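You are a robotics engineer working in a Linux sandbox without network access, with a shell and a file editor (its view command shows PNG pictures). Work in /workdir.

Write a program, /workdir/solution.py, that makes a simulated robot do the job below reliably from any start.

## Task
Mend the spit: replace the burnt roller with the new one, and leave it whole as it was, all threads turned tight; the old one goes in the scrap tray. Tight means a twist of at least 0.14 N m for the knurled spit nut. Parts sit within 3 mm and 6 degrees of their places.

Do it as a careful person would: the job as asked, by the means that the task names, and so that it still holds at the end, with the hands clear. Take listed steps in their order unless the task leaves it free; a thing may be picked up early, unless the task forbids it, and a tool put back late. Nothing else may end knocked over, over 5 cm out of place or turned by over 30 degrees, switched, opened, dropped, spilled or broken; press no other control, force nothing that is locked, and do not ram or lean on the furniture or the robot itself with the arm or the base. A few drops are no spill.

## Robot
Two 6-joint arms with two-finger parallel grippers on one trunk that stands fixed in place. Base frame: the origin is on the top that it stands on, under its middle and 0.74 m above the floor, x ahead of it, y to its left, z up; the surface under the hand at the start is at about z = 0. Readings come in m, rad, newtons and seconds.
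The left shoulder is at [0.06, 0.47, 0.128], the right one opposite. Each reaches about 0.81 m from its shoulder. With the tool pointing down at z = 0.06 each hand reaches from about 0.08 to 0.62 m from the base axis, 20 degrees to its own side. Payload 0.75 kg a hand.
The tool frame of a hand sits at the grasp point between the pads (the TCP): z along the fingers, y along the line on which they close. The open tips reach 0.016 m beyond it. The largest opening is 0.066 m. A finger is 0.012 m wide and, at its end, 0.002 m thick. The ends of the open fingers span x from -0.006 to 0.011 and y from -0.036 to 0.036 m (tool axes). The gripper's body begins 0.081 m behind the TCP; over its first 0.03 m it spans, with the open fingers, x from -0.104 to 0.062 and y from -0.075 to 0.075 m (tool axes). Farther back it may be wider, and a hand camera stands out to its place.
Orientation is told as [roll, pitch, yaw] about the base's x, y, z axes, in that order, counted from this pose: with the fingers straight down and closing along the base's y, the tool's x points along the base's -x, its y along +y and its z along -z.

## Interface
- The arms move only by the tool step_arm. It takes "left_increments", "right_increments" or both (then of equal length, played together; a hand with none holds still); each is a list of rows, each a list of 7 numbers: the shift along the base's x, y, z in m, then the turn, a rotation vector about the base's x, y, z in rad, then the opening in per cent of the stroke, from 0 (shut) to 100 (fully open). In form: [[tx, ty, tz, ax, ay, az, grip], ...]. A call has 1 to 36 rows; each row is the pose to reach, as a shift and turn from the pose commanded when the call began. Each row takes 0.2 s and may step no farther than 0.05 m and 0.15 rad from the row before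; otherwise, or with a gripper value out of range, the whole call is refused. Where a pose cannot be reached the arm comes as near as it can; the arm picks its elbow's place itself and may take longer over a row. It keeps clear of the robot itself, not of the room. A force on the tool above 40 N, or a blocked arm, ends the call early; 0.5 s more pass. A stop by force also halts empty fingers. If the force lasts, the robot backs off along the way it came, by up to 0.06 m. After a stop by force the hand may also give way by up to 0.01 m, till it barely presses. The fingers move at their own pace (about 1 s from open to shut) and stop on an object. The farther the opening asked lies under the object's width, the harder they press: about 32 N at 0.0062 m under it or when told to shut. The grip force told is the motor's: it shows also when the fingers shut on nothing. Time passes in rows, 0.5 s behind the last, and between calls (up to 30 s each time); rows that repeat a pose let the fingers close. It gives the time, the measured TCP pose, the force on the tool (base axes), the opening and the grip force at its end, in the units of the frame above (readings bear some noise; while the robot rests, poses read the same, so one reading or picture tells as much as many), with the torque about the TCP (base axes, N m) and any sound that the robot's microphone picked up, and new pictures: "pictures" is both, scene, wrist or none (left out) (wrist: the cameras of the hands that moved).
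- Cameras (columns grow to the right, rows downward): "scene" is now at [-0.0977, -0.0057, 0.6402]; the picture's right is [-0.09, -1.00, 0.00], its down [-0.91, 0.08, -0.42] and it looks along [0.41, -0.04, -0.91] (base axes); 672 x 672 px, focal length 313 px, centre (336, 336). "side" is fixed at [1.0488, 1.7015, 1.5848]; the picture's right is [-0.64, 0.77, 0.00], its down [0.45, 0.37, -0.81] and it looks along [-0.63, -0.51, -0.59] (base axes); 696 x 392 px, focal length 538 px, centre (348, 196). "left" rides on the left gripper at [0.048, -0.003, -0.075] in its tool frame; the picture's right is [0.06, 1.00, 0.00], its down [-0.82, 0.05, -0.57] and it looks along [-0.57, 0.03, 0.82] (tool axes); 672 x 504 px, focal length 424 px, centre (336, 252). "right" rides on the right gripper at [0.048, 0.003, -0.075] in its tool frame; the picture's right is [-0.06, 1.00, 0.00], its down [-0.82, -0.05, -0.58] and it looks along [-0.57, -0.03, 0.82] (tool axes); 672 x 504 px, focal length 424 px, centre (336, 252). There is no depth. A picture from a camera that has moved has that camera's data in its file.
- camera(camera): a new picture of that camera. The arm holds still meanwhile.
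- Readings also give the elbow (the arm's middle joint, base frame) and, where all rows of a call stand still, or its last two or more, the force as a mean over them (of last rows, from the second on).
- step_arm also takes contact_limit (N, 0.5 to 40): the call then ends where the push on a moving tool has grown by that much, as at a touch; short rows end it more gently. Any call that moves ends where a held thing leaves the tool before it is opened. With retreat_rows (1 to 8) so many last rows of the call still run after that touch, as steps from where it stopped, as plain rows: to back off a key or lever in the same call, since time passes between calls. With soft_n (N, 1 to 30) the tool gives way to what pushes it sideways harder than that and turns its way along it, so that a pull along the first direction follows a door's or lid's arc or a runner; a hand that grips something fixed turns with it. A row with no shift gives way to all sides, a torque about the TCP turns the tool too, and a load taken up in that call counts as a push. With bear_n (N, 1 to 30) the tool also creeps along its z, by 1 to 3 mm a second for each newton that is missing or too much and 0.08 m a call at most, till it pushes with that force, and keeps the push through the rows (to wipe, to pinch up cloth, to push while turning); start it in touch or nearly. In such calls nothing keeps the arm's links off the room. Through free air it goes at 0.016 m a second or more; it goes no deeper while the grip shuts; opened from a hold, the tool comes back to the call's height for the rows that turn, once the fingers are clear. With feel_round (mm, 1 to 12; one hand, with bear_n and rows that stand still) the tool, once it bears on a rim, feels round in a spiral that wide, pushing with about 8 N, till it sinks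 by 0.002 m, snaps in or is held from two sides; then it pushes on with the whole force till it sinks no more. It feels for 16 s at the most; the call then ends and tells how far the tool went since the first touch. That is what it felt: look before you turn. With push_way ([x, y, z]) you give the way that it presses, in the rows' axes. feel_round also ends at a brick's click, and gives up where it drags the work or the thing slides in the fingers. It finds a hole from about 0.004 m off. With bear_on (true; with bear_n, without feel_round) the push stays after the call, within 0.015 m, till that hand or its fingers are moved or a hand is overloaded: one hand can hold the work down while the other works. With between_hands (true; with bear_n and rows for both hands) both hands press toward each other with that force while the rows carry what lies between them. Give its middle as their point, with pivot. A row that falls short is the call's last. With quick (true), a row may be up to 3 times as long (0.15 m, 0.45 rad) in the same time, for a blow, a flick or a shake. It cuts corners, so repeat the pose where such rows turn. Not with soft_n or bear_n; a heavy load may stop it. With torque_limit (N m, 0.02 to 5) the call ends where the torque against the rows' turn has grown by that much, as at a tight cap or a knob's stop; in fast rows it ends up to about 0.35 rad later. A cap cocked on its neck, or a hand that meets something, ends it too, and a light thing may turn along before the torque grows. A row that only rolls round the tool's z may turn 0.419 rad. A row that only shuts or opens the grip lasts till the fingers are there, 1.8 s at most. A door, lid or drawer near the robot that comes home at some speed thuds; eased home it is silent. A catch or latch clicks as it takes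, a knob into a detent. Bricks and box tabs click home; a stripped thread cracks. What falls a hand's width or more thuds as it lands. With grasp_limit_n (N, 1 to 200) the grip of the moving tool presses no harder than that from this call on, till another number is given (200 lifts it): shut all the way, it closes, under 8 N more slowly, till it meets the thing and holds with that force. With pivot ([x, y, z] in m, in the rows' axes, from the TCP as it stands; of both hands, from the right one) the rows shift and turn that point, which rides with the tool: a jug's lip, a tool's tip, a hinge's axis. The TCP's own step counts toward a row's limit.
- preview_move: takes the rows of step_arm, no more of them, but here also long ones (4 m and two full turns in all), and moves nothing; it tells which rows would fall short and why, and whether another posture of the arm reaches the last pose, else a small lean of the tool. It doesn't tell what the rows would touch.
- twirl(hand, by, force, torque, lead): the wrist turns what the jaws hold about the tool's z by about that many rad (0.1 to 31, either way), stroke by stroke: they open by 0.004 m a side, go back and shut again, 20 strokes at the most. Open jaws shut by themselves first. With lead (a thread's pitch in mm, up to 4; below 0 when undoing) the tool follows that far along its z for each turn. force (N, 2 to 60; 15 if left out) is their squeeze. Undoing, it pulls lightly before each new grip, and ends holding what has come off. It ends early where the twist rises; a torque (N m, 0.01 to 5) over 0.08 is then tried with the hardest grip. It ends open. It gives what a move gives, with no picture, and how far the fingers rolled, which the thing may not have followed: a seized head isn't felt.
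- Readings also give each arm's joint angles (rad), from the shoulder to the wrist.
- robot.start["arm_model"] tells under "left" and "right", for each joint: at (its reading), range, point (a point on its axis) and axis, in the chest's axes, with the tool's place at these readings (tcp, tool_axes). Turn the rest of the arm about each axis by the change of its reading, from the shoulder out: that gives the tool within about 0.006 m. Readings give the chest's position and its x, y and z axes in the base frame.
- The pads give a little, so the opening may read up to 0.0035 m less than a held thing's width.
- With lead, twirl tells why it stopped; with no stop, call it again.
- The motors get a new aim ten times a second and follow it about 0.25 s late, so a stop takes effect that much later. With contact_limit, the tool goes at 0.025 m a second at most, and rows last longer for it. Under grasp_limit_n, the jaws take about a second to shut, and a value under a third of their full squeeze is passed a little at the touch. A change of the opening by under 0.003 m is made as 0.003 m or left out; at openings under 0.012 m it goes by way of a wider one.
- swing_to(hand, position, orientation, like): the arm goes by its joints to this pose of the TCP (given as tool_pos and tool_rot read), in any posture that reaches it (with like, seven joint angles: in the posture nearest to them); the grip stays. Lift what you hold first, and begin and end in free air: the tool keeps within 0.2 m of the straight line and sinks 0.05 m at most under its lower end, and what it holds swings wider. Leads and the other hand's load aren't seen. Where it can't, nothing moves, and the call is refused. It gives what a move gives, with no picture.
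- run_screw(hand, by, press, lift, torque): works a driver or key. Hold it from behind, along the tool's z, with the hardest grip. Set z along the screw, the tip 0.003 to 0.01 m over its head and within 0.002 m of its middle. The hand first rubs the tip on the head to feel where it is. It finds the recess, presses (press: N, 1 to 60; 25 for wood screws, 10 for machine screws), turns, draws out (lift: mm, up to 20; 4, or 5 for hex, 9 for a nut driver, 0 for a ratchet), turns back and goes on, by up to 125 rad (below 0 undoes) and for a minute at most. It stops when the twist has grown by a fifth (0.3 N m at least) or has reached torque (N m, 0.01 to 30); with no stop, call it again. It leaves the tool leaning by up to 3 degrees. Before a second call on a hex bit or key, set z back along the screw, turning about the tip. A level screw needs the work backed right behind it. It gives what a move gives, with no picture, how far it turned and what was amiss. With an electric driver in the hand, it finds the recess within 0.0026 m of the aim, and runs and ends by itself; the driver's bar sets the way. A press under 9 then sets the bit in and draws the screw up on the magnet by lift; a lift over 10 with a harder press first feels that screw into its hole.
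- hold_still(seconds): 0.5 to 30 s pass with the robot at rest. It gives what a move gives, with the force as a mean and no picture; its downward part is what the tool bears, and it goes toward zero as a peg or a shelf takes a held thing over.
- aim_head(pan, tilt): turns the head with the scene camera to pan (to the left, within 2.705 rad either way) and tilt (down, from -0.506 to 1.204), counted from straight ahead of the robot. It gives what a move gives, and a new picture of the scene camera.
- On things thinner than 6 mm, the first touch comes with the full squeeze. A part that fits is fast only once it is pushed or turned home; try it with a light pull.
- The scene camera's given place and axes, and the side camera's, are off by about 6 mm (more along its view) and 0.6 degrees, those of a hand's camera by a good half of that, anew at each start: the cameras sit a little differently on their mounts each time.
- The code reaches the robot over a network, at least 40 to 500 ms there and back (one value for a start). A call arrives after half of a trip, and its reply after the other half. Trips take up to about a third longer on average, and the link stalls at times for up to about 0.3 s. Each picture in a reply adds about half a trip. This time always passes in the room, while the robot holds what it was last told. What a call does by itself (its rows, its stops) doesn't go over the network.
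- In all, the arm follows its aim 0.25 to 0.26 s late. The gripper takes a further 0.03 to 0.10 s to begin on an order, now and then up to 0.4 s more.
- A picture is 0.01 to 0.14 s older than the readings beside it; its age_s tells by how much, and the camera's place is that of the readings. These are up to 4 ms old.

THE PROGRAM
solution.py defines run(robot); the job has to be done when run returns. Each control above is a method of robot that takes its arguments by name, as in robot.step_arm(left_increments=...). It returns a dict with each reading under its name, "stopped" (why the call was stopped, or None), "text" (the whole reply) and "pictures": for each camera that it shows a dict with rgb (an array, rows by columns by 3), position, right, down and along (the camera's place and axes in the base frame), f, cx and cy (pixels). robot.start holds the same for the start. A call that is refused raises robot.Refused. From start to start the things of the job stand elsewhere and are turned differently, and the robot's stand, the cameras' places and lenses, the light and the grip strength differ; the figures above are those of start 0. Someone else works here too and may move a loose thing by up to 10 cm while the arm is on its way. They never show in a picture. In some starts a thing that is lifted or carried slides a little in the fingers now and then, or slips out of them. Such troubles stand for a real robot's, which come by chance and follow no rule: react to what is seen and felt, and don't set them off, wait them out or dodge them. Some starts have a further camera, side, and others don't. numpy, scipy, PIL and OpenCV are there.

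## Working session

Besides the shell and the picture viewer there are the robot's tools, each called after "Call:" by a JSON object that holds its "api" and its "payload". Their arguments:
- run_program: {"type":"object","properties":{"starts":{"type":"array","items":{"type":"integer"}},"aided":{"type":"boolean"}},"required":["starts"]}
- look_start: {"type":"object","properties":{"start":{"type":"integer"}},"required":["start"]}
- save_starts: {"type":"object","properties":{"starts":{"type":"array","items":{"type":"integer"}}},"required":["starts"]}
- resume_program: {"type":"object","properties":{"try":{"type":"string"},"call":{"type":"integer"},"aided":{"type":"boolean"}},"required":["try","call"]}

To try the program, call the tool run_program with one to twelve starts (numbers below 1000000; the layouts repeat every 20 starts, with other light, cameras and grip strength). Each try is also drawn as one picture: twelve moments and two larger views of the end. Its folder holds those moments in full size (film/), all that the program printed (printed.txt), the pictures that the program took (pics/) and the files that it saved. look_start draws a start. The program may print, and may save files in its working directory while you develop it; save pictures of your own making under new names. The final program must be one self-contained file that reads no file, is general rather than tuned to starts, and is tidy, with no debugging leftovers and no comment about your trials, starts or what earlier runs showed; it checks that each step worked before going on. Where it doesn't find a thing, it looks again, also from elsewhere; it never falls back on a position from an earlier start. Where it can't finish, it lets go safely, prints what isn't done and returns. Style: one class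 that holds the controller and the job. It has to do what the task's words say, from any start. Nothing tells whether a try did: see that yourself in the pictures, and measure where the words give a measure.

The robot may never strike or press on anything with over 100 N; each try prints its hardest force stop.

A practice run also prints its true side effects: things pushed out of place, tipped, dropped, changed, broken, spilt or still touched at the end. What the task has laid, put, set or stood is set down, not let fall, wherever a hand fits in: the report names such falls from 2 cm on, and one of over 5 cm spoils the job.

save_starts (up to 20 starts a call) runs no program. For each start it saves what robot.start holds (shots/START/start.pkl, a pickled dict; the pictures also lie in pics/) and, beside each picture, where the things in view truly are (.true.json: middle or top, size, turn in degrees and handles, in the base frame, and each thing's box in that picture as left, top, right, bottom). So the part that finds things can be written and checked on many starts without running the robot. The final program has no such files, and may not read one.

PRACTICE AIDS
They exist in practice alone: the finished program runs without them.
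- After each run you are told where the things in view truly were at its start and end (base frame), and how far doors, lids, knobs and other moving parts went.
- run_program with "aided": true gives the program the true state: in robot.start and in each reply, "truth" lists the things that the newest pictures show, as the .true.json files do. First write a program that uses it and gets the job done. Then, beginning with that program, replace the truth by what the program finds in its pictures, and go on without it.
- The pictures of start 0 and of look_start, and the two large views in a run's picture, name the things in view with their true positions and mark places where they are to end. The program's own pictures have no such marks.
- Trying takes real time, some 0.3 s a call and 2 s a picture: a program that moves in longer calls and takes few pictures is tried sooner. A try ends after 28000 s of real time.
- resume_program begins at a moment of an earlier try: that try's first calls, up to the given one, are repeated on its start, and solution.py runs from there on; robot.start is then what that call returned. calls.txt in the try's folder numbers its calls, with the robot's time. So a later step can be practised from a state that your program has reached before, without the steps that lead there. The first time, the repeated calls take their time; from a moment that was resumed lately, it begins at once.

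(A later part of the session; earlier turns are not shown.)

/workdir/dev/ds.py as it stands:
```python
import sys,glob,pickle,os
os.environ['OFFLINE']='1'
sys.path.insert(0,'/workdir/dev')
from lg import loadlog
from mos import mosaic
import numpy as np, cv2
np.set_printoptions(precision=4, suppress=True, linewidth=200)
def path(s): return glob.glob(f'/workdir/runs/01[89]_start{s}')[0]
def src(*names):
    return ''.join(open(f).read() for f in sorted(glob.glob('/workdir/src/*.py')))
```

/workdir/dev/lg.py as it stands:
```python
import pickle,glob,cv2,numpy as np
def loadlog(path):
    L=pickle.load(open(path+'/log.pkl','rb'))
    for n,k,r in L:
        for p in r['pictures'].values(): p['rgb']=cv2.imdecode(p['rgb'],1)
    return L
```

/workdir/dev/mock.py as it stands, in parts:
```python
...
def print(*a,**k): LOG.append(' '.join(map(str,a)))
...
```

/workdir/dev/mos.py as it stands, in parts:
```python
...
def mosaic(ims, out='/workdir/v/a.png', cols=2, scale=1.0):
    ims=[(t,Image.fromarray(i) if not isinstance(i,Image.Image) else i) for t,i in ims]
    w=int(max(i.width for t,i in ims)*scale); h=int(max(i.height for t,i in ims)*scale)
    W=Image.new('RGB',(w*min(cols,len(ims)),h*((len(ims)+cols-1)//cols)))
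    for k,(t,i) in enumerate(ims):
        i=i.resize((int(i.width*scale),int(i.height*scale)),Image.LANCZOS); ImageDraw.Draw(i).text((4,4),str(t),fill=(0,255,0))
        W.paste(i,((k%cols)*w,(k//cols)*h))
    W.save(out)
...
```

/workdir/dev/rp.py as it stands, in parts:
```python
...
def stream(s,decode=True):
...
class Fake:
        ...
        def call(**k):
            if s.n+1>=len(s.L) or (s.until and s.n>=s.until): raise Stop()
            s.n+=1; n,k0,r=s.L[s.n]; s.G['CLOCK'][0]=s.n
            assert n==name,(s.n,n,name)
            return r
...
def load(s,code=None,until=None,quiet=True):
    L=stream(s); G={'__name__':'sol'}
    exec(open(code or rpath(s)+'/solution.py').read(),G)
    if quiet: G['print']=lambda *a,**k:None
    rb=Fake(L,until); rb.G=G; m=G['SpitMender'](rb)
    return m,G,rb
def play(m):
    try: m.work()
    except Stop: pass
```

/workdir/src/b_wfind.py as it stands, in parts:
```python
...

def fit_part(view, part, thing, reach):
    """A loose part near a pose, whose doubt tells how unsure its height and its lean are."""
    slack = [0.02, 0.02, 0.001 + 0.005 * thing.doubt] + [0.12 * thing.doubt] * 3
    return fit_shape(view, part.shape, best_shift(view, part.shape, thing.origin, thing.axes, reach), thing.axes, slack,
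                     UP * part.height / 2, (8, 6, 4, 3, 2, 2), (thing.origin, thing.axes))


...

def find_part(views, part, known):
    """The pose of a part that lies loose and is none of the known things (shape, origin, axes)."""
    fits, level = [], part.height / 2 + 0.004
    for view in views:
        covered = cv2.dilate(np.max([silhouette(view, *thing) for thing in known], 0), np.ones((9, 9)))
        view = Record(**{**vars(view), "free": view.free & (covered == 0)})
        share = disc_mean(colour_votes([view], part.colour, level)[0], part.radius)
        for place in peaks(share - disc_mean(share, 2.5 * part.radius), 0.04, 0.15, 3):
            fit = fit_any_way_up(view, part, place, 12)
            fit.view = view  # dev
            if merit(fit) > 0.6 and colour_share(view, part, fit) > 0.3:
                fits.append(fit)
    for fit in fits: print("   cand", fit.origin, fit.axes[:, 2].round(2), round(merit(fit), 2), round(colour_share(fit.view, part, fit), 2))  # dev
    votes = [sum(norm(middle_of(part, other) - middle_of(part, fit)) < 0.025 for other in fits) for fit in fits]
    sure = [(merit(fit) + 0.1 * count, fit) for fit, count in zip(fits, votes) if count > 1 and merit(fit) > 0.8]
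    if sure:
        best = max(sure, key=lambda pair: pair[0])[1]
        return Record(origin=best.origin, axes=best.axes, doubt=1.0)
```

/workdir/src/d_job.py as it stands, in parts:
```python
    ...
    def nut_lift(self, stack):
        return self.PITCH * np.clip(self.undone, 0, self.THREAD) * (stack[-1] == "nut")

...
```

```bash
cd /workdir && echo == 161; grep -v "miss" runs/022_start161/dbg.txt | cut -c1-220 | sed -n '4,32p'; echo ...; grep -v "miss" runs/022_start161/dbg.txt | cut -c1-220 | tail -45 | head -30; echo == 168;  grep -v "miss" runs/022_start168/dbg.txt | cut -c1-220 | sed -n '4,32p'; echo ...; grep -v "miss" runs/022_start168/dbg.txt | cut -c1-220 | tail -62 | head -56
```

```text
== 161
[19 41] calibrate 13 13 [1.0, 0.99] [0.14 0.06 0.96] [-0.7  0.5 -0.5  1.5 -1.4  0.5] [ 1.3  0.5 -0.8 -3.7 -0.8  0.8]
[19 41]    tray 0.8947904
[19 41]    cand [0.15 0.28 0.  ] [ 0. -0.  1.] 1.0 0.81
[19 41]    cand [0.13 0.61 0.02] [-0.93 -0.36 -0.13] 0.67 0.68
[19 41]    cand [0.15 0.28 0.  ] [ 0.01 -0.01  1.  ] 1.0 0.81
[19 41]    cand [-0.08  0.62  0.01] [-0.26  0.26  0.93] 0.8 0.96
[19 41]    cand [0.15 0.27 0.01] [ 0.01 -0.    1.  ] 0.91 0.58
[19 41]    cand [0.15 0.27 0.01] [ 0.01 -0.01  1.  ] 0.98 0.9
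[19 41]    cand [ 0.18 -0.62  0.02] [ 0.99 -0.01 -0.1 ] 0.63 0.48
[19 41]    cand [0.15 0.27 0.01] [0.01 0.   1.  ] 0.94 0.58
[19 41]    cand [0.15 0.27 0.01] [ 0.01 -0.    1.  ] 0.98 0.5
[19 41]    cand [0.15 0.28 0.  ] [ 0.   -0.01  1.  ] 0.93 0.89
[19 41]    cand [-0.1   0.62  0.02] [-0.92 -0.36 -0.15] 0.72 0.66
[19 41]    cand [0.15 0.27 0.  ] [ 0.   -0.01  1.  ] 0.96 0.85
[19 41]    cand [0.15 0.28 0.  ] [ 0.02 -0.01  1.  ] 1.0 0.79
[19 41]    cand [-0.1   0.4   0.03] [-0.72 -0.68 -0.1 ] 0.76 0.58
[19 41] STEP pull_cap ()
[19 41]    clamp left (-0.17729412654341425, array([-1.  ,  0.18,  2.47,  0.9 , -1.25, -0.38])) 1.0224724945348527
[19 41]    clamp right (-0.6000097003204057, array([ 1.31,  0.33,  2.19, -0.31, -0.97,  0.18])) 0.03550164068608497
[21 60]    spindle 0.88 0.73 [129] [142.86  56.54 226.26] [-0.27  0.41]
[23 63]    grasp burnt roller 0.0422
[24 65]    grip cap left 9.0 [-1.31  0.16  1.35 -0.14  1.55  1.04]
[25 68]    spindle 0.8 0.64 [68, 43] [143.64  56.52 226.27] [-0.41  0.31]
[28 72]    grasp cap 0.0167
[29 74]    !! ['heard: pop']
[29 74]    held cap 0.83 [ 5.24 -0.   19.66] [-0.01 -0.   -0.61] [-0.12 -0.91  0.02]
[29 74]    lift test [-0.2   0.83 36.69] 0.745 0.00032043513414953956 0.19166666666666668 0.036658703628103924 0.6734006734006734
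[29 74] PLAN [('cap', 'low'), ('small roller', 'low')]
[29 74] DROP cap low
...
[247 493]    twist 5.78 3.89 0.0269 [0.17, -0.13, 0.0] False
[250 499]    spindle 0.64 1.0 [70] [143.74  56.23 226.24] [0.22 0.21]
[253 503]    grasp nut 0.0275
[254 507]    twist 5.79 3.0 0.0269 [0.28, -0.06, 0.0] False
[257 513]    spindle 0.65 1.0 [74] [143.74  55.88 226.2 ] [0.2  0.23]
[259 516]    grasp nut 0.0275
[260 521]    twist 5.78 2.1 0.0269 [0.39, -0.06, -0.03] False
[263 527]    spindle 0.66 1.0 [76] [143.83  56.34 226.26] [0.25 0.31]
[264 529]    grasp nut 0.0275
[265 533]    twist 5.78 1.2 0.0269 [0.24, -0.12, -0.01] False
[268 540]    spindle 0.69 1.0 [85] [143.99  56.05 226.21] [0.23 0.25]
[270 542]    grasp nut 0.0275
[271 547]    twist 5.78 0.31 0.027 [0.37, -0.05, -0.02] False
[274 553]    spindle 0.68 1.0 [84] [143.9   56.29 226.25] [0.24 0.32]
[276 556]    grasp nut 0.0275
[277 558]    !! ['stopped in row 8 (left hand): the torque grew by the amount asked; the commanded pose is now the measured one']
[277 558]    twist 1.95 0.02 0.0272 [0.19, -0.06, -0.07] True
[278 559]    anchor [ 0.36 -0.25 -1.96  0.28 10.47 -2.7 ]
[281 563]    spindle 0.58 0.93 [47] [143.88  54.26 226.7 ] [ 0.16 -0.24]
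[284 566]    grasp nut 0.0275
[285 571]    !! ['stopped in row 14 (left hand): the torque grew by the amount asked; the commanded pose is now the measured one']
[285 571]    twist 0.5 -0.04 0.0258 [-0.15, -0.16, -0.01] True
[286 572]    anchor [-0.52  0.34 -0.67  1.73  1.07 -2.72]
[289 576]    spindle 0.66 0.76 [48, 34] [143.68  55.51 226.46] [0.31 0.33]
[289 576] STEP transfer ('cap', 'spit')
[289 576] Setback: the cap is out of reach
[289 576] STEP transfer ('cap', 'spit')
[289 576] Setback: the cap is out of reach
[289 576] STEP transfer ('cap', 'spit')
[289 576] Setback: the cap is out of reach
== 168
[18 40] calibrate 13 13 [0.99, 0.98] [ 0.31 -0.06  1.3 ] [ 1.8 -0.1 -0.  -2.9  0.2 -0.8] [-1.8 -0.6  0.2  4.1 -1.6  2.3]
[18 40]    tray 0.8478684
[18 40]    cand [ 0.44 -0.27  0.01] [-0.02  0.01  1.  ] 0.95 0.89
[18 40]    cand [ 0.22 -0.53  0.02] [-1.    0.02 -0.1 ] 0.67 0.37
[18 40]    cand [ 0.45 -0.27  0.  ] [-0.01  0.01  1.  ] 1.0 0.85
[18 40]    cand [ 0.45 -0.27  0.  ] [-0.02  0.02  1.  ] 0.98 0.86
[18 40]    cand [ 0.53 -0.53  0.02] [-0.99  0.01 -0.13] 0.62 0.63
[18 40]    cand [ 0.45 -0.27  0.  ] [-0.02  0.01  1.  ] 1.0 0.87
[18 40]    cand [ 0.45 -0.27  0.  ] [-0.02  0.01  1.  ] 1.0 0.9
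[18 40]    cand [ 0.19 -0.53  0.02] [ 1.   -0.02 -0.08] 0.69 0.41
[18 40]    cand [ 0.44 -0.27  0.  ] [-0.03  0.01  1.  ] 0.91 0.89
[18 40] STEP pull_cap ()
[18 40]    clamp left (-0.9731938009248285, array([-1.17,  0.45,  1.97, -0.16, -0.85,  0.11])) 0.12222451717475075
[18 40]    clamp right (-0.6515133589312122, array([ 0.8 ,  0.25,  2.35, -0.58, -1.1 ,  0.29])) None
[20 57]    spindle 0.92 0.66 [133] [315.84 -65.01 225.46] [ 0.11 -0.35]
[22 60]    grasp burnt roller 0.0428
[23 62]    grip cap right 0.0 [1.   0.46 0.91 0.   1.78 1.79]
[24 65]    spindle 0.73 0.87 [73, 62] [316.05 -65.82 226.1 ] [-0.28 -0.22]
[29 71]    grasp cap 0.0168
[30 73]    !! ['heard: pop']
[30 73]    held cap 0.9 [ 2.73 -0.07 23.58] [-0.88 -0.07  0.8 ] [ 0.13  0.05 -0.  ]
[30 73]    lift test [-1.31 -0.69 38.59] 0.7142857142857143 -9.398942424133222e-05 0.1803921568627451 0.03856430663658694 0.7943262411347518
[30 73] PLAN [('cap', 'high'), ('disc', 'carry')]
[31 74] DROP cap high
[33 77] Setback: the cap has left the fingers
[37 86] STEP locate ('cap',)
[39 96]    spindle 0.84 0.83 [91, 87, 67] [315.58 -63.26 225.78] [-0.58  0.26]
[43 106]    cand [-0.01  0.08  0.01] [ 0. -1.  0.] 0.68 0.34
[43 106]    cand [0.24 0.37 0.  ] [-0.24  0.25  0.94] 1.0 0.69
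...
[259 535]    twist 5.78 1.07 0.0263 [0.15, -0.07, 0.07] False
[262 541]    spindle 0.59 0.94 [52] [314.54 -64.14 225.22] [-0.54  0.22]
[263 543]    grasp nut 0.0266
[264 547]    twist 5.79 0.17 0.0263 [0.26, -0.04, 0.05] False
[267 553]    spindle 0.56 0.95 [42] [314.67 -64.14 225.69] [-0.35  0.17]
[268 556]    grasp nut 0.0269
[269 558]    !! ['stopped in row 6 (right hand): the torque grew by the amount asked; the commanded pose is now the measured one']
[269 558]    twist 0.84 0.06 0.0266 [0.1, -0.03, 0.02] True
[270 558]    anchor [-0.67 -0.55  0.81  1.19 -1.17 -6.49]
[273 563]    spindle 0.56 0.98 [41] [315.86 -63.51 225.74] [-0.27  0.21]
[276 567]    grasp nut 0.0266
[277 569]    !! ['stopped in row 9 (right hand): the torque grew by the amount asked; the commanded pose is now the measured one']
[277 569]    twist 0.3 0.04 0.0258 [-0.21, 0.0, -0.02] True
[278 570]    anchor [ 0.01 -0.21  1.02 -0.02 -0.88 -0.93]
[281 575]    spindle 0.64 0.86 [48, 36] [315.95 -63.39 225.99] [-0.37  0.32]
[281 575] STEP transfer ('cap', 'spit')
[281 575]    grip cap right -93.0 [-0.53 -0.26  2.63 -0.04  0.82 -0.49]
[282 579]    any way up -12.299999999999995 2.6500000000000012 [0.01 1.   0.06]
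[282 579]    part cap 0.49 1.0 0.05 [ 187.12 -554.25    8.46] [-30.32  10.57   0.43] [0.01 1.   0.06]
[282 579] Setback: the cap isn't where it was
[282 579] STEP locate ('cap',)
[286 596]    cand [-0.03 -0.54  0.01] [0.01 1.   0.  ] 0.71 0.72
[286 596]    cand [-0.09 -0.25  0.01] [0.92 0.39 0.01] 0.65 0.48
[286 596]    cand [-0.03 -0.54  0.01] [0.01 1.   0.  ] 0.71 0.72
[286 596]    cand [-0.09 -0.25  0.01] [0.92 0.39 0.01] 0.65 0.48
[293 614]    cand [-0.03 -0.54  0.01] [0.01 1.   0.  ] 0.71 0.72
[293 614]    cand [-0.09 -0.25  0.01] [0.92 0.39 0.01] 0.65 0.48
[293 614]    cand [-0.05  0.02  0.  ] [-0.25 -0.25  0.94] 0.65 0.8
[293 614]    cand [ 0.34 -0.13  0.01] [ 0.93 -0.37  0.01] 0.62 0.84
[293 614]    cand [0.35 0.21 0.03] [-0.   -0.01 -1.  ] 0.83 0.5
[293 614]    cand [-0.01  0.07  0.01] [ 0.92 -0.38  0.  ] 0.74 0.6
[293 614]    cand [ 0.22 -0.56  0.01] [-1.    0.01  0.01] 0.85 0.52
[293 614]    cand [ 0.01 -0.06  0.  ] [-0.01 -0.34  0.94] 0.64 0.84
[293 614]    cand [ 0.22 -0.56  0.01] [-1.    0.01 -0.  ] 0.85 0.78
[293 614]    cand [ 0.23 -0.52  0.01] [-0.92  0.38 -0.  ] 0.74 0.5
[293 614] STEP transfer ('cap', 'spit')
[293 614]    grip cap right -93.0 [-0.51 -0.26  2.64 -0.04  0.82 -0.48]
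[295 626]    any way up -10.299999999999995 10.700000000000005 [0.01 1.   0.06]
[295 626]    part cap 0.65 0.86 0.03 [ 185.84 -552.2     6.82] [-30.91   9.26  -1.58] [0.01 1.   0.06]
[295 626] Setback: the cap lies another way up
[295 626] STEP transfer ('cap', 'spit')
[295 626]    grip cap right -107.0 [-0.86 -0.19  2.64  0.28  0.98  0.52]
[296 628]    !! ["right hand out of reach, approached as far as the arm can: row 4 (row 4: the arm would meet the robot's body; short by 0.002 m and 0.087 rad)"]
[296 628]    any way up 1.150000000000001 4.650000000000001 [ 1.   -0.02 -0.03]
[296 628]    part cap 0.52 1.0 0.0 [ 167.32 -534.63    9.58] [-18.52  17.57   2.77] [ 1.   -0.02 -0.03]
[296 628] Setback: the cap isn't where it was
[296 628] STEP locate ('cap',)
[297 632]    !! ['right hand out of reach, approached as far as the arm can: row 15 (row 15: joint 5 at its end (1 is at the shoulder); short by 0.018 m and 0.157 rad)']
[297 632] Setback: row 1 steps farther than a row can; nothing moved
[297 632] STEP locate ('cap',)
[297 632] Setback: row 1 steps farther than a row can; nothing moved
[297 632] STEP locate ('cap',)
[297 632] Setback: row 1 steps farther than a row can; nothing moved
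[297 632] STEP locate ('cap',)
[297 632] Setback: row 1 steps farther than a row can; nothing moved
[297 632] STEP locate ('cap',)
```

```bash
cd /workdir && cat dev/hy.py 2>/dev/null | head -60; ls dev/hy*; cat dev/mos.py; grep -v "miss" runs/022_start161/dbg.txt | cut -c1-200 | sed -n '33,50p'; echo == 166; grep -v "miss" runs/022_start166/dbg.txt | cut -c1-200 | grep -n -A18 "DROP nut";  grep -v "miss" runs/022_start166/dbg.txt | cut -c1-200 | grep -B22 -A22 "haven't got the nut"
```

```text
from rp import *
for s in sys.argv[1:]:
    m,G,rb=load(s); see=m.see_spindle; out=[]
    def spy(view):
        caller=sys._getframe(1).f_code.co_name
        if caller=='sight_spit':
            out.append((rb.n,G['Record'](**{k:v for k,v in vars(view).items() if k not in('arm','lab','tints')}),view.arm.wood,list(m.stack),m.spindle,m.nut_lift(),view.arm.held and view.arm.held.name,sys._getframe(2).f_code.co_name))
        return see(view)
    m.see_spindle=spy; play(m); pickle.dump(out,open(f'/tmp/hy{s}.pkl','wb'))
dev/hy.py
dev/hy2.py
dev/hy3.py
import sys, pickle
from PIL import Image, ImageDraw
def load(run): 
    import glob
    return pickle.load(open(glob.glob(f'/workdir/runs/{int(run):03d}_*/log.pkl')[0],'rb'))
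def mosaic(ims, out='/workdir/v/a.png', cols=2, scale=1.0):
    ims=[(t,Image.fromarray(i) if not isinstance(i,Image.Image) else i) for t,i in ims]
    w=int(max(i.width for t,i in ims)*scale); h=int(max(i.height for t,i in ims)*scale)
    W=Image.new('RGB',(w*min(cols,len(ims)),h*((len(ims)+cols-1)//cols)))
    for k,(t,i) in enumerate(ims):
        i=i.resize((int(i.width*scale),int(i.height*scale)),Image.LANCZOS); ImageDraw.Draw(i).text((4,4),str(t),fill=(0,255,0))
        W.paste(i,((k%cols)*w,(k//cols)*h))
    W.save(out)
if __name__=='__main__':
    L=load(sys.argv[1]); cam=sys.argv[2]; idx=[int(x) for x in sys.argv[3].split(',')]
    mosaic([(i,L[i][2]['pictures'][cam]['rgb']) for i in idx], cols=int(sys.argv[4]) if len(sys.argv)>4 else 2, scale=float(sys.argv[5]) if len(sys.argv)>5 else 1)
[32 79] Setback: the cap has left the fingers
[37 88] STEP locate ('cap',)
[39 98]    spindle 0.76 0.71 [67, 71, 45] [143.5   55.73 226.39] [-0.22 -0.04]
[43 107]    cand [ 0.48 -0.32  0.01] [0.   0.34 0.94] 0.63 0.93
[43 107]    cand [ 0.49 -0.25  0.01] [-0.72  0.69  0.01] 0.76 0.56
[43 107]    cand [ 0.   -0.27  0.03] [-0.01 -0.01 -1.  ] 0.83 0.51
[43 107]    cand [ 0.24 -0.59  0.  ] [ 0.25 -0.25  0.94] 0.68 0.37
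[43 107]    cand [-0.07  0.11  0.01] [-0.01  0.35  0.94] 0.7 0.69
[43 107]    cand [-0.06 -0.52  0.  ] [0.25 0.24 0.94] 0.68 0.95
[48 122]    cand [ 0.48 -0.32  0.01] [0.   0.34 0.94] 0.63 0.93
[48 122]    cand [ 0.49 -0.25  0.01] [-0.72  0.69  0.01] 0.76 0.56
[48 122]    cand [ 0.   -0.27  0.03] [-0.01 -0.01 -1.  ] 0.83 0.51
[48 122]    cand [ 0.24 -0.59  0.  ] [ 0.25 -0.25  0.94] 0.68 0.37
[48 122]    cand [-0.07  0.11  0.01] [-0.01  0.35  0.94] 0.7 0.69
[48 122]    cand [-0.06 -0.52  0.  ] [0.25 0.24 0.94] 0.68 0.95
[48 122]    cand [-0.06  0.41  0.01] [-0.92 -0.39 -0.01] 0.69 0.75
[48 122]    cand [0.21 0.26 0.01] [-1.   -0.   -0.01] 0.68 0.78
[48 122]    cand [0.37 0.45 0.  ] [-0.01  0.34  0.94] 0.75 0.49
== 166
67:[98 235] DROP nut carry
68-[100 238] Setback: the nut has left the fingers
69-[101 240] STEP locate ('nut',)
70-[105 252]    cand [0.27 0.09 0.  ] [ 0.01 -0.34  0.94] 0.92 0.76
71-[105 252]    cand [0.28 0.07 0.  ] [-0.23  0.22  0.95] 0.9 0.46
72-[105 252] STEP transfer ('disc', None)
73-[105 252]    grip disc left 12.0 [-1.26 -0.    1.65 -0.21  1.45  1.38]
74-[106 256]    spindle 0.93 0.88 [107, 53] [135.11 108.44 226.69] [-0.03 -0.32]
75-[109 261]    grasp disc 0.0328
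76-[110 263]    park [0.25 0.16 0.  ] [0. 0. 1.] [-0.92  0.27  1.98 -0.26  0.94  1.86]
77-[111 266]    held disc 0.96 [ 4.91  0.09 17.62] [-0.66  0.09 -0.25] [-0.55 -0.64  0.11]
78-[111 266]    shows shaded wood 1.0 0.9375
79-[114 270]    set down [ 0.58 -1.13  3.34]
80-[117 275]    part disc 0.91 1.0 0.84 [250.72 153.83   1.2 ] [ 0.14 -0.04  1.2 ] [0. 0. 1.]
81-[117 275] STEP transfer ('small roller', None)
82-[117 275]    grip small roller left 12.0 [-1.26  0.01  1.71 -0.21  1.39  1.39]
83-[118 278]    spindle 0.95 1.0 [101, 66] [134.06 108.53 226.37] [-0.16 -0.19]
84-[121 284]    grasp small roller 0.0347
85-[122 286] DROP small roller high
[189 415]    held disc 0.97 [ 5.37  0.03 19.71] [-0.31  0.03  0.34] [-0.27 -0.11  0.06]
[189 415]    spindle 0.79 0.83 [60, 19] [134.14 108.89 226.27] [ 0.01 -0.2 ]
[192 419]    lowered 0.212 [ 1.85  0.46 -0.91]
[193 420]    lowered 0.197 [ 0.11  0.91 -1.17]
[194 421]    lowered 0.186 [-0.35 -1.66  3.28]
[197 426]    spindle 0.78 0.8 [65, 15] [134.3  109.72 226.94] [-0.22  0.15]
[197 426] STEP transfer ('nut', 'spit')
[197 426]    grip nut left 12.0 [-1.15  0.52  1.54  0.16  1.2  -0.16]
[198 430]    any way up -12.9 28.350000000000005 [ 0.   -0.01  1.  ]
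[198 430]    part nut 0.82 1.0 0.81 [271.51  76.2   -0.15] [ 3.57 -9.79 -4.38] [ 0.   -0.01  1.  ]
[202 438]    grasp nut 0.0269
[204 444]    held nut 0.65 [ 5.65 -0.06 21.27] [-0.66 -0.06  1.03] [-0.01  0.6   0.  ]
[204 444]    spindle 0.79 0.75 [63, 20] [134.19 109.32 226.77] [-0.26  0.2 ]
[207 448]    lowered 0.212 [ 0.29  0.06 -0.57]
[208 449]    lowered 0.2022 [ 0.27 -0.46 -0.23]
[209 452]    twist 1.8 5.74 0.0263 [0.14, -0.04, 0.02] False
[212 457]    spindle 0.61 0.57 [27, -5] [135.12 109.85 226.24] [-0.01  0.07]
[212 457] STEP screw_tight ()
[212 457]    grip nut left 12.0 [-1.27 -0.04  1.66 -0.19  1.42  1.11]
[213 459]    spindle 0.59 0.59 [26, 27] [134.89 109.63 226.33] [ 0.23 -0.08]
[218 467]    spindle 0.62 0.97 [58] [134.73 110.24 226.24] [-0.25  0.4 ]
[220 472]    grasp nut 0.0109
[220 472] Setback: the fingers haven't got the nut
[222 476] STEP screw_tight ()
[222 476]    grip nut left 12.0 [-1.27 -0.04  1.66 -0.19  1.42  1.11]
[223 479]    spindle 0.72 0.54 [25, 36] [134.85 109.42 226.58] [-0.09  0.15]
[223 479] Setback: the nut isn't on the spit
[223 479] STEP locate ('nut',)
[224 481]    spindle 0.73 0.85 [57, 44, 17] [134.62 109.31 226.45] [-0.26 -0.04]
[248 536]    cand [ 0.38 -0.28  0.01] [ 0.7  -0.71 -0.06] 0.64 0.48
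[248 536] Setback: the nut isn't to be seen
[248 536] STEP locate ('nut',)
[249 540]    spindle 0.7 0.88 [55, 58, 26] [134.52 109.61 226.35] [-0.28 -0.07]
[273 596]    cand [ 0.34 -0.36  0.01] [ 0.7  -0.71 -0.07] 0.7 0.34
[273 596]    cand [ 0.38 -0.28  0.01] [ 0.71 -0.71 -0.06] 0.64 0.54
[273 596] Setback: the nut isn't to be seen
[273 596] STEP locate ('nut',)
[274 600]    spindle 0.71 0.87 [55, 49, 27] [134.51 109.55 226.37] [-0.35 -0.  ]
[298 657]    cand [ 0.34 -0.36  0.01] [ 0.7  -0.71 -0.07] 0.7 0.38
[298 657] Setback: the nut isn't to be seen
[298 657] STEP locate ('nut',)
[299 661]    spindle 0.75 0.86 [64, 57, 20] [134.6  109.79 226.41] [-0.25 -0.05]
[323 717]    cand [ 0.36 -0.34  0.01] [ 0.7  -0.71 -0.07] 0.68 0.32
[323 717] Setback: the nut isn't to be seen
[323 717] STEP locate ('nut',)
```

```bash
cd /workdir && echo == 175; grep -v "miss" runs/022_start175/dbg.txt | cut -c1-200 | grep -B12 -A30 "the nut has left"; grep -v "miss" runs/022_start175/dbg.txt | cut -c1-200 | grep  -A14 "DROP cap";  grep -v "miss" runs/022_start175/dbg.txt | cut -c1-200 | tail -42; echo == 163;  grep -v "miss" runs/022_start163/dbg.txt | cut -c1-200 | grep -A36 "DROP nut"
```

```text
== 175
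[86 201]    spindle 0.8 1.0 [134] [144.32 116.06 225.98] [0.11 0.2 ]
[88 204]    grasp nut 0.0274
[89 208]    twist -5.8 5.09 0.0264 [0.05, -0.15, -0.05] False
[92 214]    spindle 0.84 1.0 [144] [144.54 115.97 225.98] [0.15 0.25]
[95 218]    grasp nut 0.0273
[96 221]    twist -5.78 5.99 0.0264 [0.22, -0.21, -0.05] False
[99 227]    spindle 0.81 1.0 [134] [144.55 115.9  226.01] [0.07 0.18]
[102 231]    grasp nut 0.0272
[103 233]    twist -1.84 6.26 0.0263 [0.13, -0.02, -0.02] False
[104 234]    held nut 0.6 [ 2.49 -0.09 22.18] [ 1.25 -0.09  0.34] [-0.18 -8.36  0.04]
[104 234]    lift test [ 0.32 -0.84 18.91] 0.9704433497536946 0.00039749151841589336 0.35185185185185186 0.018725955878750866 0.7275985663082437
[105 235]    !! ['stopped in row 1 (left hand): the held thing left the tool; the commanded pose is now the measured one']
[105 235] Setback: the nut has left the fingers
[106 236]    anchor [-0.71  0.78 -1.41  1.78  1.54 -0.76]
[108 239] STEP locate ('nut',)
[109 240]    spindle 0.87 0.79 [66, 100, 41] [144.38 115.03 226.39] [-0.23 -0.1 ]
[109 240] STEP transfer ('nut', None)
[109 240]    grip nut left 6.0 [-1.29 -0.01  1.63 -0.09  1.48  1.07]
[110 241]    spindle 0.86 0.79 [99, 64] [144.2  115.09 226.37] [-0.34 -0.19]
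[116 248]    spindle 0.83 0.91 [133] [144.22 115.   226.51] [-0.13  0.08]
[117 250]    grasp nut 0.0263
[118 253]    twist -3.94 6.6 0.0263 [0.18, 0.03, -0.02] False
[121 259]    spindle 0.82 1.0 [141] [144.12 116.52 226.19] [-0.11  0.38]
[124 262]    grasp nut 0.0267
[125 264]    twist -1.84 6.87 0.0267 [-0.04, -0.03, -0.01] False
[126 266]    held nut 0.67 [ 1.87 -0.07 20.24] [ 1.24 -0.07 -0.8 ] [ 0.04 -5.7   0.02]
[126 266]    lift test [ 0.    0.16 14.2 ] 0.8935185185185185 0.0003548615772239888 0.39035087719298245 0.014069189445956393 0.7422680412371134
[127 267]    park [0.3  0.07 0.  ] [0. 0. 1.] [-1.05  0.53  1.52  0.    1.09  0.  ]
[128 271]    held nut 0.7 [ 2.11 -0.09 19.8 ] [ 0.24 -0.01 -0.44] [ 0.12 -0.65 -0.  ]
[128 271]    shows shaded wood 1.0 0.9375
[131 275]    set down [1.01 0.4  2.94]
[134 279]    part nut 0.93 1.0 0.87 [295.95  66.39   0.06] [-0.07  0.99  0.06] [ 0. -0.  1.]
[134 279] STEP transfer ('disc', None)
[134 279]    grip disc left 6.0 [-1.29 -0.02  1.66 -0.09  1.44  1.07]
[135 284]    spindle 0.85 0.77 [77, 49] [143.9  115.05 226.7 ] [-0.22  0.17]
[138 289]    grasp disc 0.0328
[139 290] DROP disc high
[141 294] Setback: the disc has left the fingers
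[142 296] STEP locate ('disc',)
[143 297]    spindle 0.89 1.0 [80, 105, 73] [144.37 114.72 226.5 ] [-0.17 -0.16]
[143 297] STEP transfer ('disc', None)
[143 297]    grip disc left 6.0 [-1.29 -0.01  1.66 -0.09  1.44  1.07]
[144 298]    spindle 0.86 0.79 [83, 51] [144.31 114.53 226.73] [-0.17 -0.15]
[36 93] DROP cap carry
[38 96] Setback: the cap has left the fingers
[39 98] STEP locate ('cap',)
[43 109]    cand [ 0.58 -0.31  0.01] [-0.92 -0.38 -0.  ] 0.7 0.69
[43 109]    cand [ 0.62 -0.48  0.01] [0.92 0.4  0.  ] 0.65 0.38
[43 109]    cand [ 0.53 -0.37  0.01] [ 0.92  0.39 -0.  ] 0.8 0.35
[43 109]    cand [0.01 0.18 0.01] [-0.71  0.71 -0.  ] 0.73 0.57
[43 109]    cand [ 0.12 -0.01  0.01] [ 0.92 -0.39 -0.  ] 0.67 0.45
[43 109]    cand [ 0.17 -0.45  0.01] [-0.    1.    0.01] 0.75 0.6
[43 109]    cand [ 0.13 -0.02  0.  ] [0.01 0.02 1.  ] 0.78 0.55
[48 123]    cand [ 0.58 -0.31  0.01] [-0.92 -0.38 -0.  ] 0.7 0.69
[48 123]    cand [ 0.62 -0.48  0.01] [0.92 0.4  0.  ] 0.65 0.38
[48 123]    cand [ 0.53 -0.37  0.01] [ 0.92  0.39 -0.  ] 0.8 0.35
[48 123]    cand [0.01 0.18 0.01] [-0.71  0.71 -0.  ] 0.73 0.57
[48 123]    cand [ 0.12 -0.01  0.01] [ 0.92 -0.39 -0.  ] 0.67 0.45
[280 533]    grasp nut 0.0272
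[281 537]    twist 5.78 1.16 0.0267 [0.0, -0.15, 0.01] False
[284 543]    spindle 0.69 1.0 [93] [144.54 115.77 225.75] [0.05 0.35]
[286 546]    grasp nut 0.0272
[287 550]    twist 5.77 0.27 0.0267 [-0.06, -0.21, 0.05] False
[290 556]    spindle 0.66 1.0 [82] [144.62 115.9  225.96] [0.08 0.4 ]
[292 559]    grasp nut 0.027
[293 561]    !! ['stopped in row 8 (left hand): the torque grew by the amount asked; the commanded pose is now the measured one']
[293 561]    twist 1.74 0.01 0.0277 [0.04, 0.01, -0.04] True
[294 562]    anchor [ 0.71  0.31 -0.29 -1.78  0.65 -1.29]
[297 566]    spindle 0.69 0.98 [95] [144.53 114.66 226.15] [-0.08 -0.33]
[299 568]    grasp nut 0.0263
[300 571]    !! ['stopped in row 9 (left hand): the torque grew by the amount asked; the commanded pose is now the measured one']
[300 571]    twist 0.28 -0.01 0.0259 [0.13, -0.2, 0.02] True
[301 572]    anchor [ 0.22 -0.03  0.04  0.08 -0.17 -1.78]
[304 576]    spindle 0.75 0.82 [75, 47] [144.07 114.86 226.26] [-0.05 -0.21]
[304 576] STEP transfer ('cap', 'spit')
[304 576]    grip cap right -121.0 [ 1.03  0.69  1.57  0.98  1.42 -2.29]
[306 584]    any way up 5.750000000000002 29.349999999999998 [-0.02  0.    1.  ]
[306 584]    part cap 0.96 1.0 0.91 [126.   -19.72  -0.51] [ -4.59   3.9  -27.02] [-0.02  0.    1.  ]
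[306 584] Setback: the cap lies another way up
[306 584] STEP transfer ('cap', 'spit')
[306 584]    grip cap right 22.0 [ 1.27  0.5   1.62  0.42  1.08 -1.82]
[307 586]    any way up 14.350000000000005 10.900000000000006 [ 0.01 -0.    1.  ]
[307 586]    part cap 0.84 1.0 0.89 [126.84 -19.56  -1.17] [ 0.84  0.16 -0.66] [-0.02  0.    1.  ]
[311 591]    grasp cap 0.0169
[312 592]    park [ 0.2  -0.09  0.  ] [0. 0. 1.] [ 1.21  0.16  2.16  0.09  0.44 -0.17]
[313 598]    held cap 0.78 [ 7.54 -0.09 19.57] [-0.98 -0.09 -0.81] [ 0.14 -0.37 -0.06]
[313 598]    shows shaded wood 1.0 0.9375
[316 602]    set down [0.14 1.15 2.94]
[319 606]    part cap 0.92 1.0 0.76 [195.94 -93.88  -0.05] [ 0.8  -0.03 -0.05] [-0. -0.  1.]
[319 606] STEP transfer ('cap', 'spit')
[319 606]    grip cap left 22.0 [-1.24  0.74  1.18 -0.34  0.99  1.01]
[321 614]    part cap 0.89 1.0 0.74 [200.87 -94.67  -0.32] [ 4.93 -0.79 -0.28] [-0.  0.  1.]
[325 619]    grasp cap 0.0168
[327 623]    held cap 0.96 [ 6.96  0.01 19.44] [-0.35  0.01 -0.4 ] [-0.01  0.54  0.  ]
[327 623]    spindle 0.85 0.56 [75, 32] [144.47 115.51 226.19] [-0.06  0.29]
[331 627]    !! ['heard: snap']
[331 627]    lowered 0.21 [ 0.81 -2.64  3.01]
[334 631]    spindle 0.78 0.38 [44, 19] [144.52 114.79 226.31] [0.48 0.04]
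[335 634] The spit is mended.
[335 634] END ['large roller', 'new roller', 'small roller', 'disc', 'nut', 'cap'] True True
== 163
[101 213] DROP nut low
[104 217] Setback: the nut has left the fingers
[106 220] STEP locate ('nut',)
[107 221]    spindle 0.88 0.87 [73, 104, 41] [214.94  19.17 226.22] [-0.01 -0.11]
[107 221] STEP transfer ('nut', None)
[107 221]    grip nut left 0.0 [-1.24  0.45  0.98  0.    1.72  0.07]
[108 222]    spindle 0.9 0.89 [113, 80] [214.76  19.12 226.13] [-0.04 -0.22]
[113 228]    spindle 0.83 0.95 [136] [214.66  18.72 226.04] [ 0.03 -0.09]
[116 232]    grasp nut 0.027
[117 235]    !! ['stopped in row 9 (left hand): the held thing left the tool; the commanded pose is now the measured one']
[117 235] Setback: the left arm was stopped: stopped in row 9 (left hand): the held thing left the tool; the commanded pose is now the measured one
[118 235]    anchor [-2.5   0.58 -0.56 -1.41 -2.67 -0.75]
[120 239] STEP transfer ('nut', None)
[120 239]    grip nut left 0.0 [-1.24  0.45  0.98  0.    1.72  0.07]
[121 242]    spindle 0.9 0.85 [106, 68] [214.96  19.17 226.3 ] [-0.   -0.16]
[126 247]    spindle 0.84 0.93 [134] [215.    18.96 225.98] [-0.   -0.17]
[129 251]    grasp nut 0.0269
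[130 254]    twist -2.98 6.45 0.0216 [-0.16, -0.14, -0.06] False
[133 260]    spindle 0.86 1.0 [147] [216.53  19.93 226.02] [0.18 0.19]
[136 264]    grasp nut 0.026
[137 267]    twist -2.81 6.87 0.026 [-0.23, -0.02, -0.05] False
[138 268]    held nut 0.7 [-0.18  0.09 23.41] [ 0.64  0.09 -0.14] [-0.05  0.38 -0.03]
[138 268]    lift test [-0.28  0.96 17.23] 0.9603960396039604 8.30491697368374e-05 0.35514018691588783 0.017182913987864597 0.7680608365019012
[139 269]    park [0.34 0.07 0.  ] [0. 0. 1.] [-0.96  0.57  1.42 -0.01  1.13  0.62]
[140 273]    held nut 0.8 [ 0.07  0.04 22.48] [ 0.25 -0.04 -0.93] [ 0.08 -1.15  0.01]
[140 273]    shows shaded wood 1.0 0.8958333333333334
[143 276]    set down [-0.73 -1.06  3.33]
[146 280]    part nut 0.9 1.0 0.39 [339.59  68.84   0.03] [ 0.32 -0.1   0.03] [-0. -0.  1.]
[146 280] STEP transfer ('disc', None)
[146 280]    grip disc left 0.0 [-1.24  0.44  1.02  0.    1.68  0.07]
[147 284]    spindle 0.96 0.81 [91, 32] [216.76  19.15 226.31] [ 0.23 -0.3 ]
[150 289]    grasp disc 0.033
[151 290]    park [0.28 0.35 0.  ] [0. 0. 1.] [-0.53 -0.06  2.42 -0.    0.79 -0.  ]
[152 294]    held disc 0.89 [ 2.81 -0.03 19.  ] [-0.58 -0.03  0.38] [0.02 0.1  0.  ]
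[152 294]    shows shaded wood 1.0 0.8958333333333334
[155 298]    set down [0.67 0.48 2.28]
[158 303]    part disc 0.94 1.0 0.92 [275.4  345.83   0.36] [-0.27  0.36  0.36] [-0.  0.  1.]
```

```bash
cd /workdir/dev && cat > crop.py <<'EOF'
"""crop.py start:call[:cx,cy,half] ... -> mosaic of wrist pictures"""
from rp import *
ims=[];cache={}
for a in sys.argv[1:]:
    p=a.split(':'); s=p[0]
    if s not in cache: cache[s]=stream(s,False)
    r=cache[s][int(p[1])][2]
    for c,pic in r['pictures'].items():
        im=cv2.imdecode(pic['rgb'],1)
        if len(p)>2:
            x,y,h=map(int,p[2].split(',')); im=cv2.resize(im[max(y-h,0):y+h,max(x-h,0):x+h],(504,504),interpolation=cv2.INTER_CUBIC)
        ims.append((a,im))
mosaic(ims,cols=3,scale=float(os.environ.get('SC',.8)))
EOF
python crop.py 161:39 168:39 166:198 166:212 166:223 166:204
```

```text
(no output)
```

View /workdir/v/a.png

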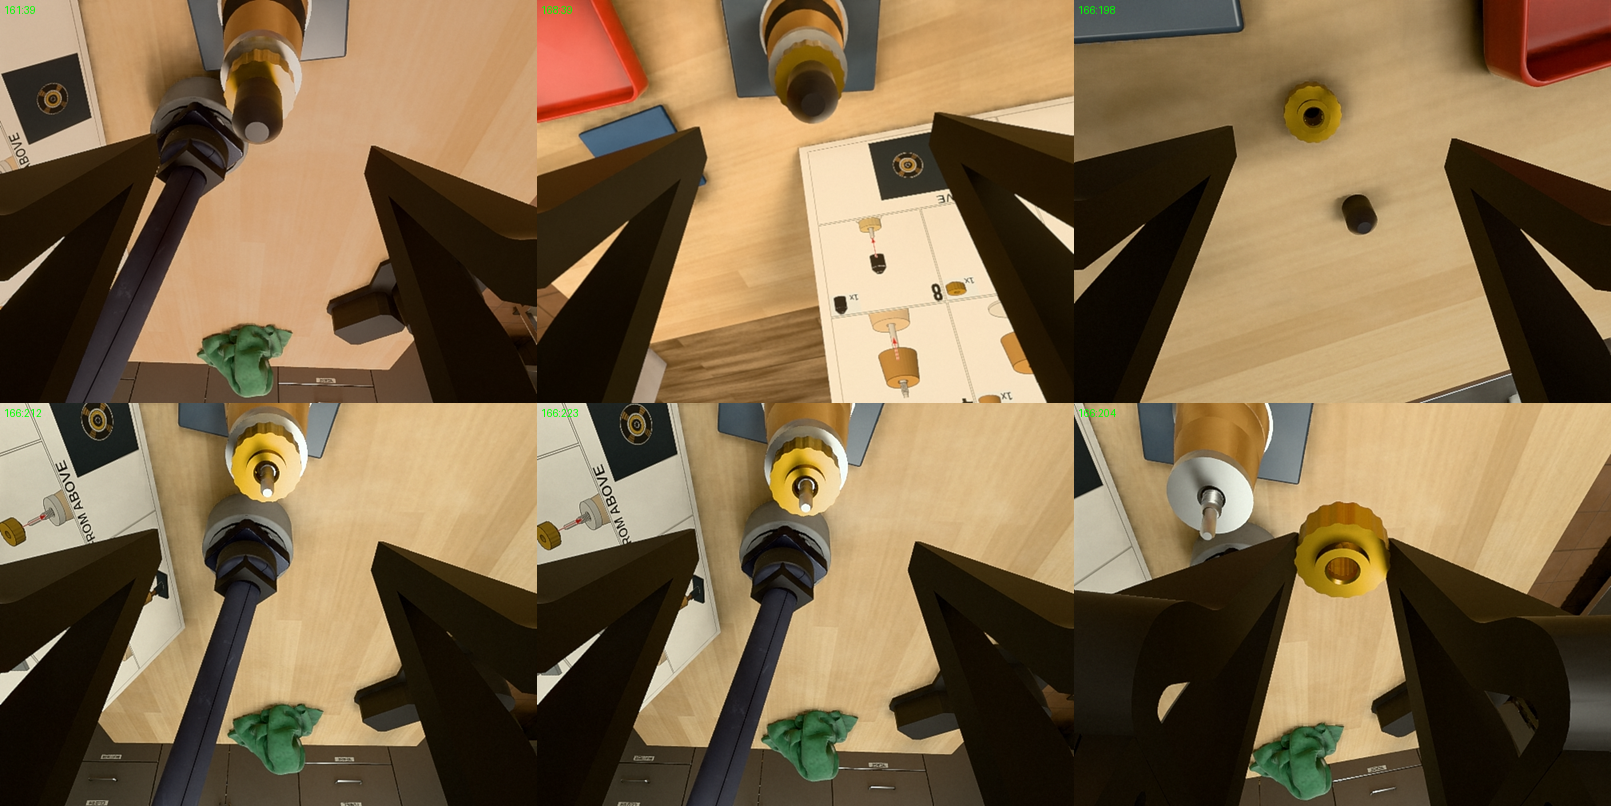

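```bash
cd /workdir/dev && cat > coll2.py <<'EOF'
"""replay runs and keep the views given to see_spindle, sight_part and find_part (as png + pose)"""
from rp import *
def slim(v): return dict({k:x for k,x in vars(v).items() if k not in('arm','lab','tints','rgb','free')},wood=v.arm.wood,png=cv2.imencode('.png',v.rgb)[1],freepng=cv2.imencode('.png',v.free)[1])
for s in sys.argv[1:]:
    m,G,rb=load(s); out=[]; see=m.see_spindle
    def spy(v,stacks=()):
        if sys._getframe(1).f_code.co_name=='sight_spit': out.append(dict(kind='spit',n=rb.n,v=slim(v),stack=list(m.stack),stacks=stacks,spindle=m.spindle,lift=m.nut_lift(['nut']),held=v.arm.held and v.arm.held.name))
        return see(v,stacks)
    m.see_spindle=spy
    fp=G['find_part']
    def spy2(views,part,known):
        if rb.n>22 and len(views)<=20 and sum(o['kind']=='find' for o in out)<9: out.append(dict(kind='find',n=rb.n,views=[slim(v) for v in views],name=[k for k,p in G['PARTS'].items() if p is part][0],loose=dict(m.loose),stack=list(m.stack),spindle=m.spindle,bare=m.bare,tray=m.tray))
        return fp(views,part,known)
    G['find_part']=spy2
    f2=G['fit_part']
    def spy3(view,part,thing,reach):
        if reach==40: out.append(dict(kind='part',n=rb.n,v=slim(view),name=[k for k,p in G['PARTS'].items() if p is part][0],thing=thing))
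        return f2(view,part,thing,reach)
    G['fit_part']=spy3
    try: play(m)
    except Exception as e: print(s,'desync',rb.n,repr(e))
    pickle.dump(out,open(f'/tmp/c2_{s}.pkl','wb')); print(s,len(out),flush=True)
EOF
cat >> ds.py <<'EOF'
def full(d):
    from types import SimpleNamespace as Record
    v=Record(**d); v.rgb=cv2.imdecode(v.png,1); v.free=cv2.imdecode(v.freepng,0); c=cv2.GaussianBlur(v.rgb.astype(np.float32),(0,0),.8); v.lab=cv2.cvtColor(c/255,cv2.COLOR_RGB2Lab); v.tints=np.log(c+8)@np.float32([[1/3,1,0],[1/3,-1,1],[1/3,0,-1]]); v.arm=Record(wood=v.wood); return v
def c2(kind,*starts):
    for f in sorted(glob.glob('/tmp/c2_*.pkl')):
        s=f[8:-4]
        if starts and s not in starts: continue
        for o in pickle.load(open(f,'rb')):
            if o['kind']==kind: yield s,o
EOF
(python coll2.py 161 163 167 168 120 122 125 126 137 > /tmp/o1.txt 2>&1 &  python coll2.py 173 175 166 179 148 132 134 138 > /tmp/o2.txt 2>&1; wait); cat /tmp/o1.txt /tmp/o2.txt; SC=1 python crop.py 166:198:298,142,60 166:204:335,180,90 175:134:320,170,110
```

```text
PLAN [('cap', 'low'), ('small roller', 'low')]
161 29
PLAN [('nut', 'low'), ('burnt roller', 'low')]
163 32
PLAN [('disc', 'low'), ('small roller', 'carry')]
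167 desync 183 KeyError('left')
167 17
PLAN [('cap', 'high'), ('disc', 'carry')]
168 33
120 37
122 27
125 27
126 27
137 35
PLAN [('nut', 'high'), ('burnt roller', 'carry')]
173 31
PLAN [('disc', 'high'), ('cap', 'carry')]
175 35
PLAN [('small roller', 'high'), ('nut', 'carry')]
166 21
PLAN [('burnt roller', 'high')]
179 29
148 27
132 33
134 desync 178 KeyError('right')
134 16
138 32
```

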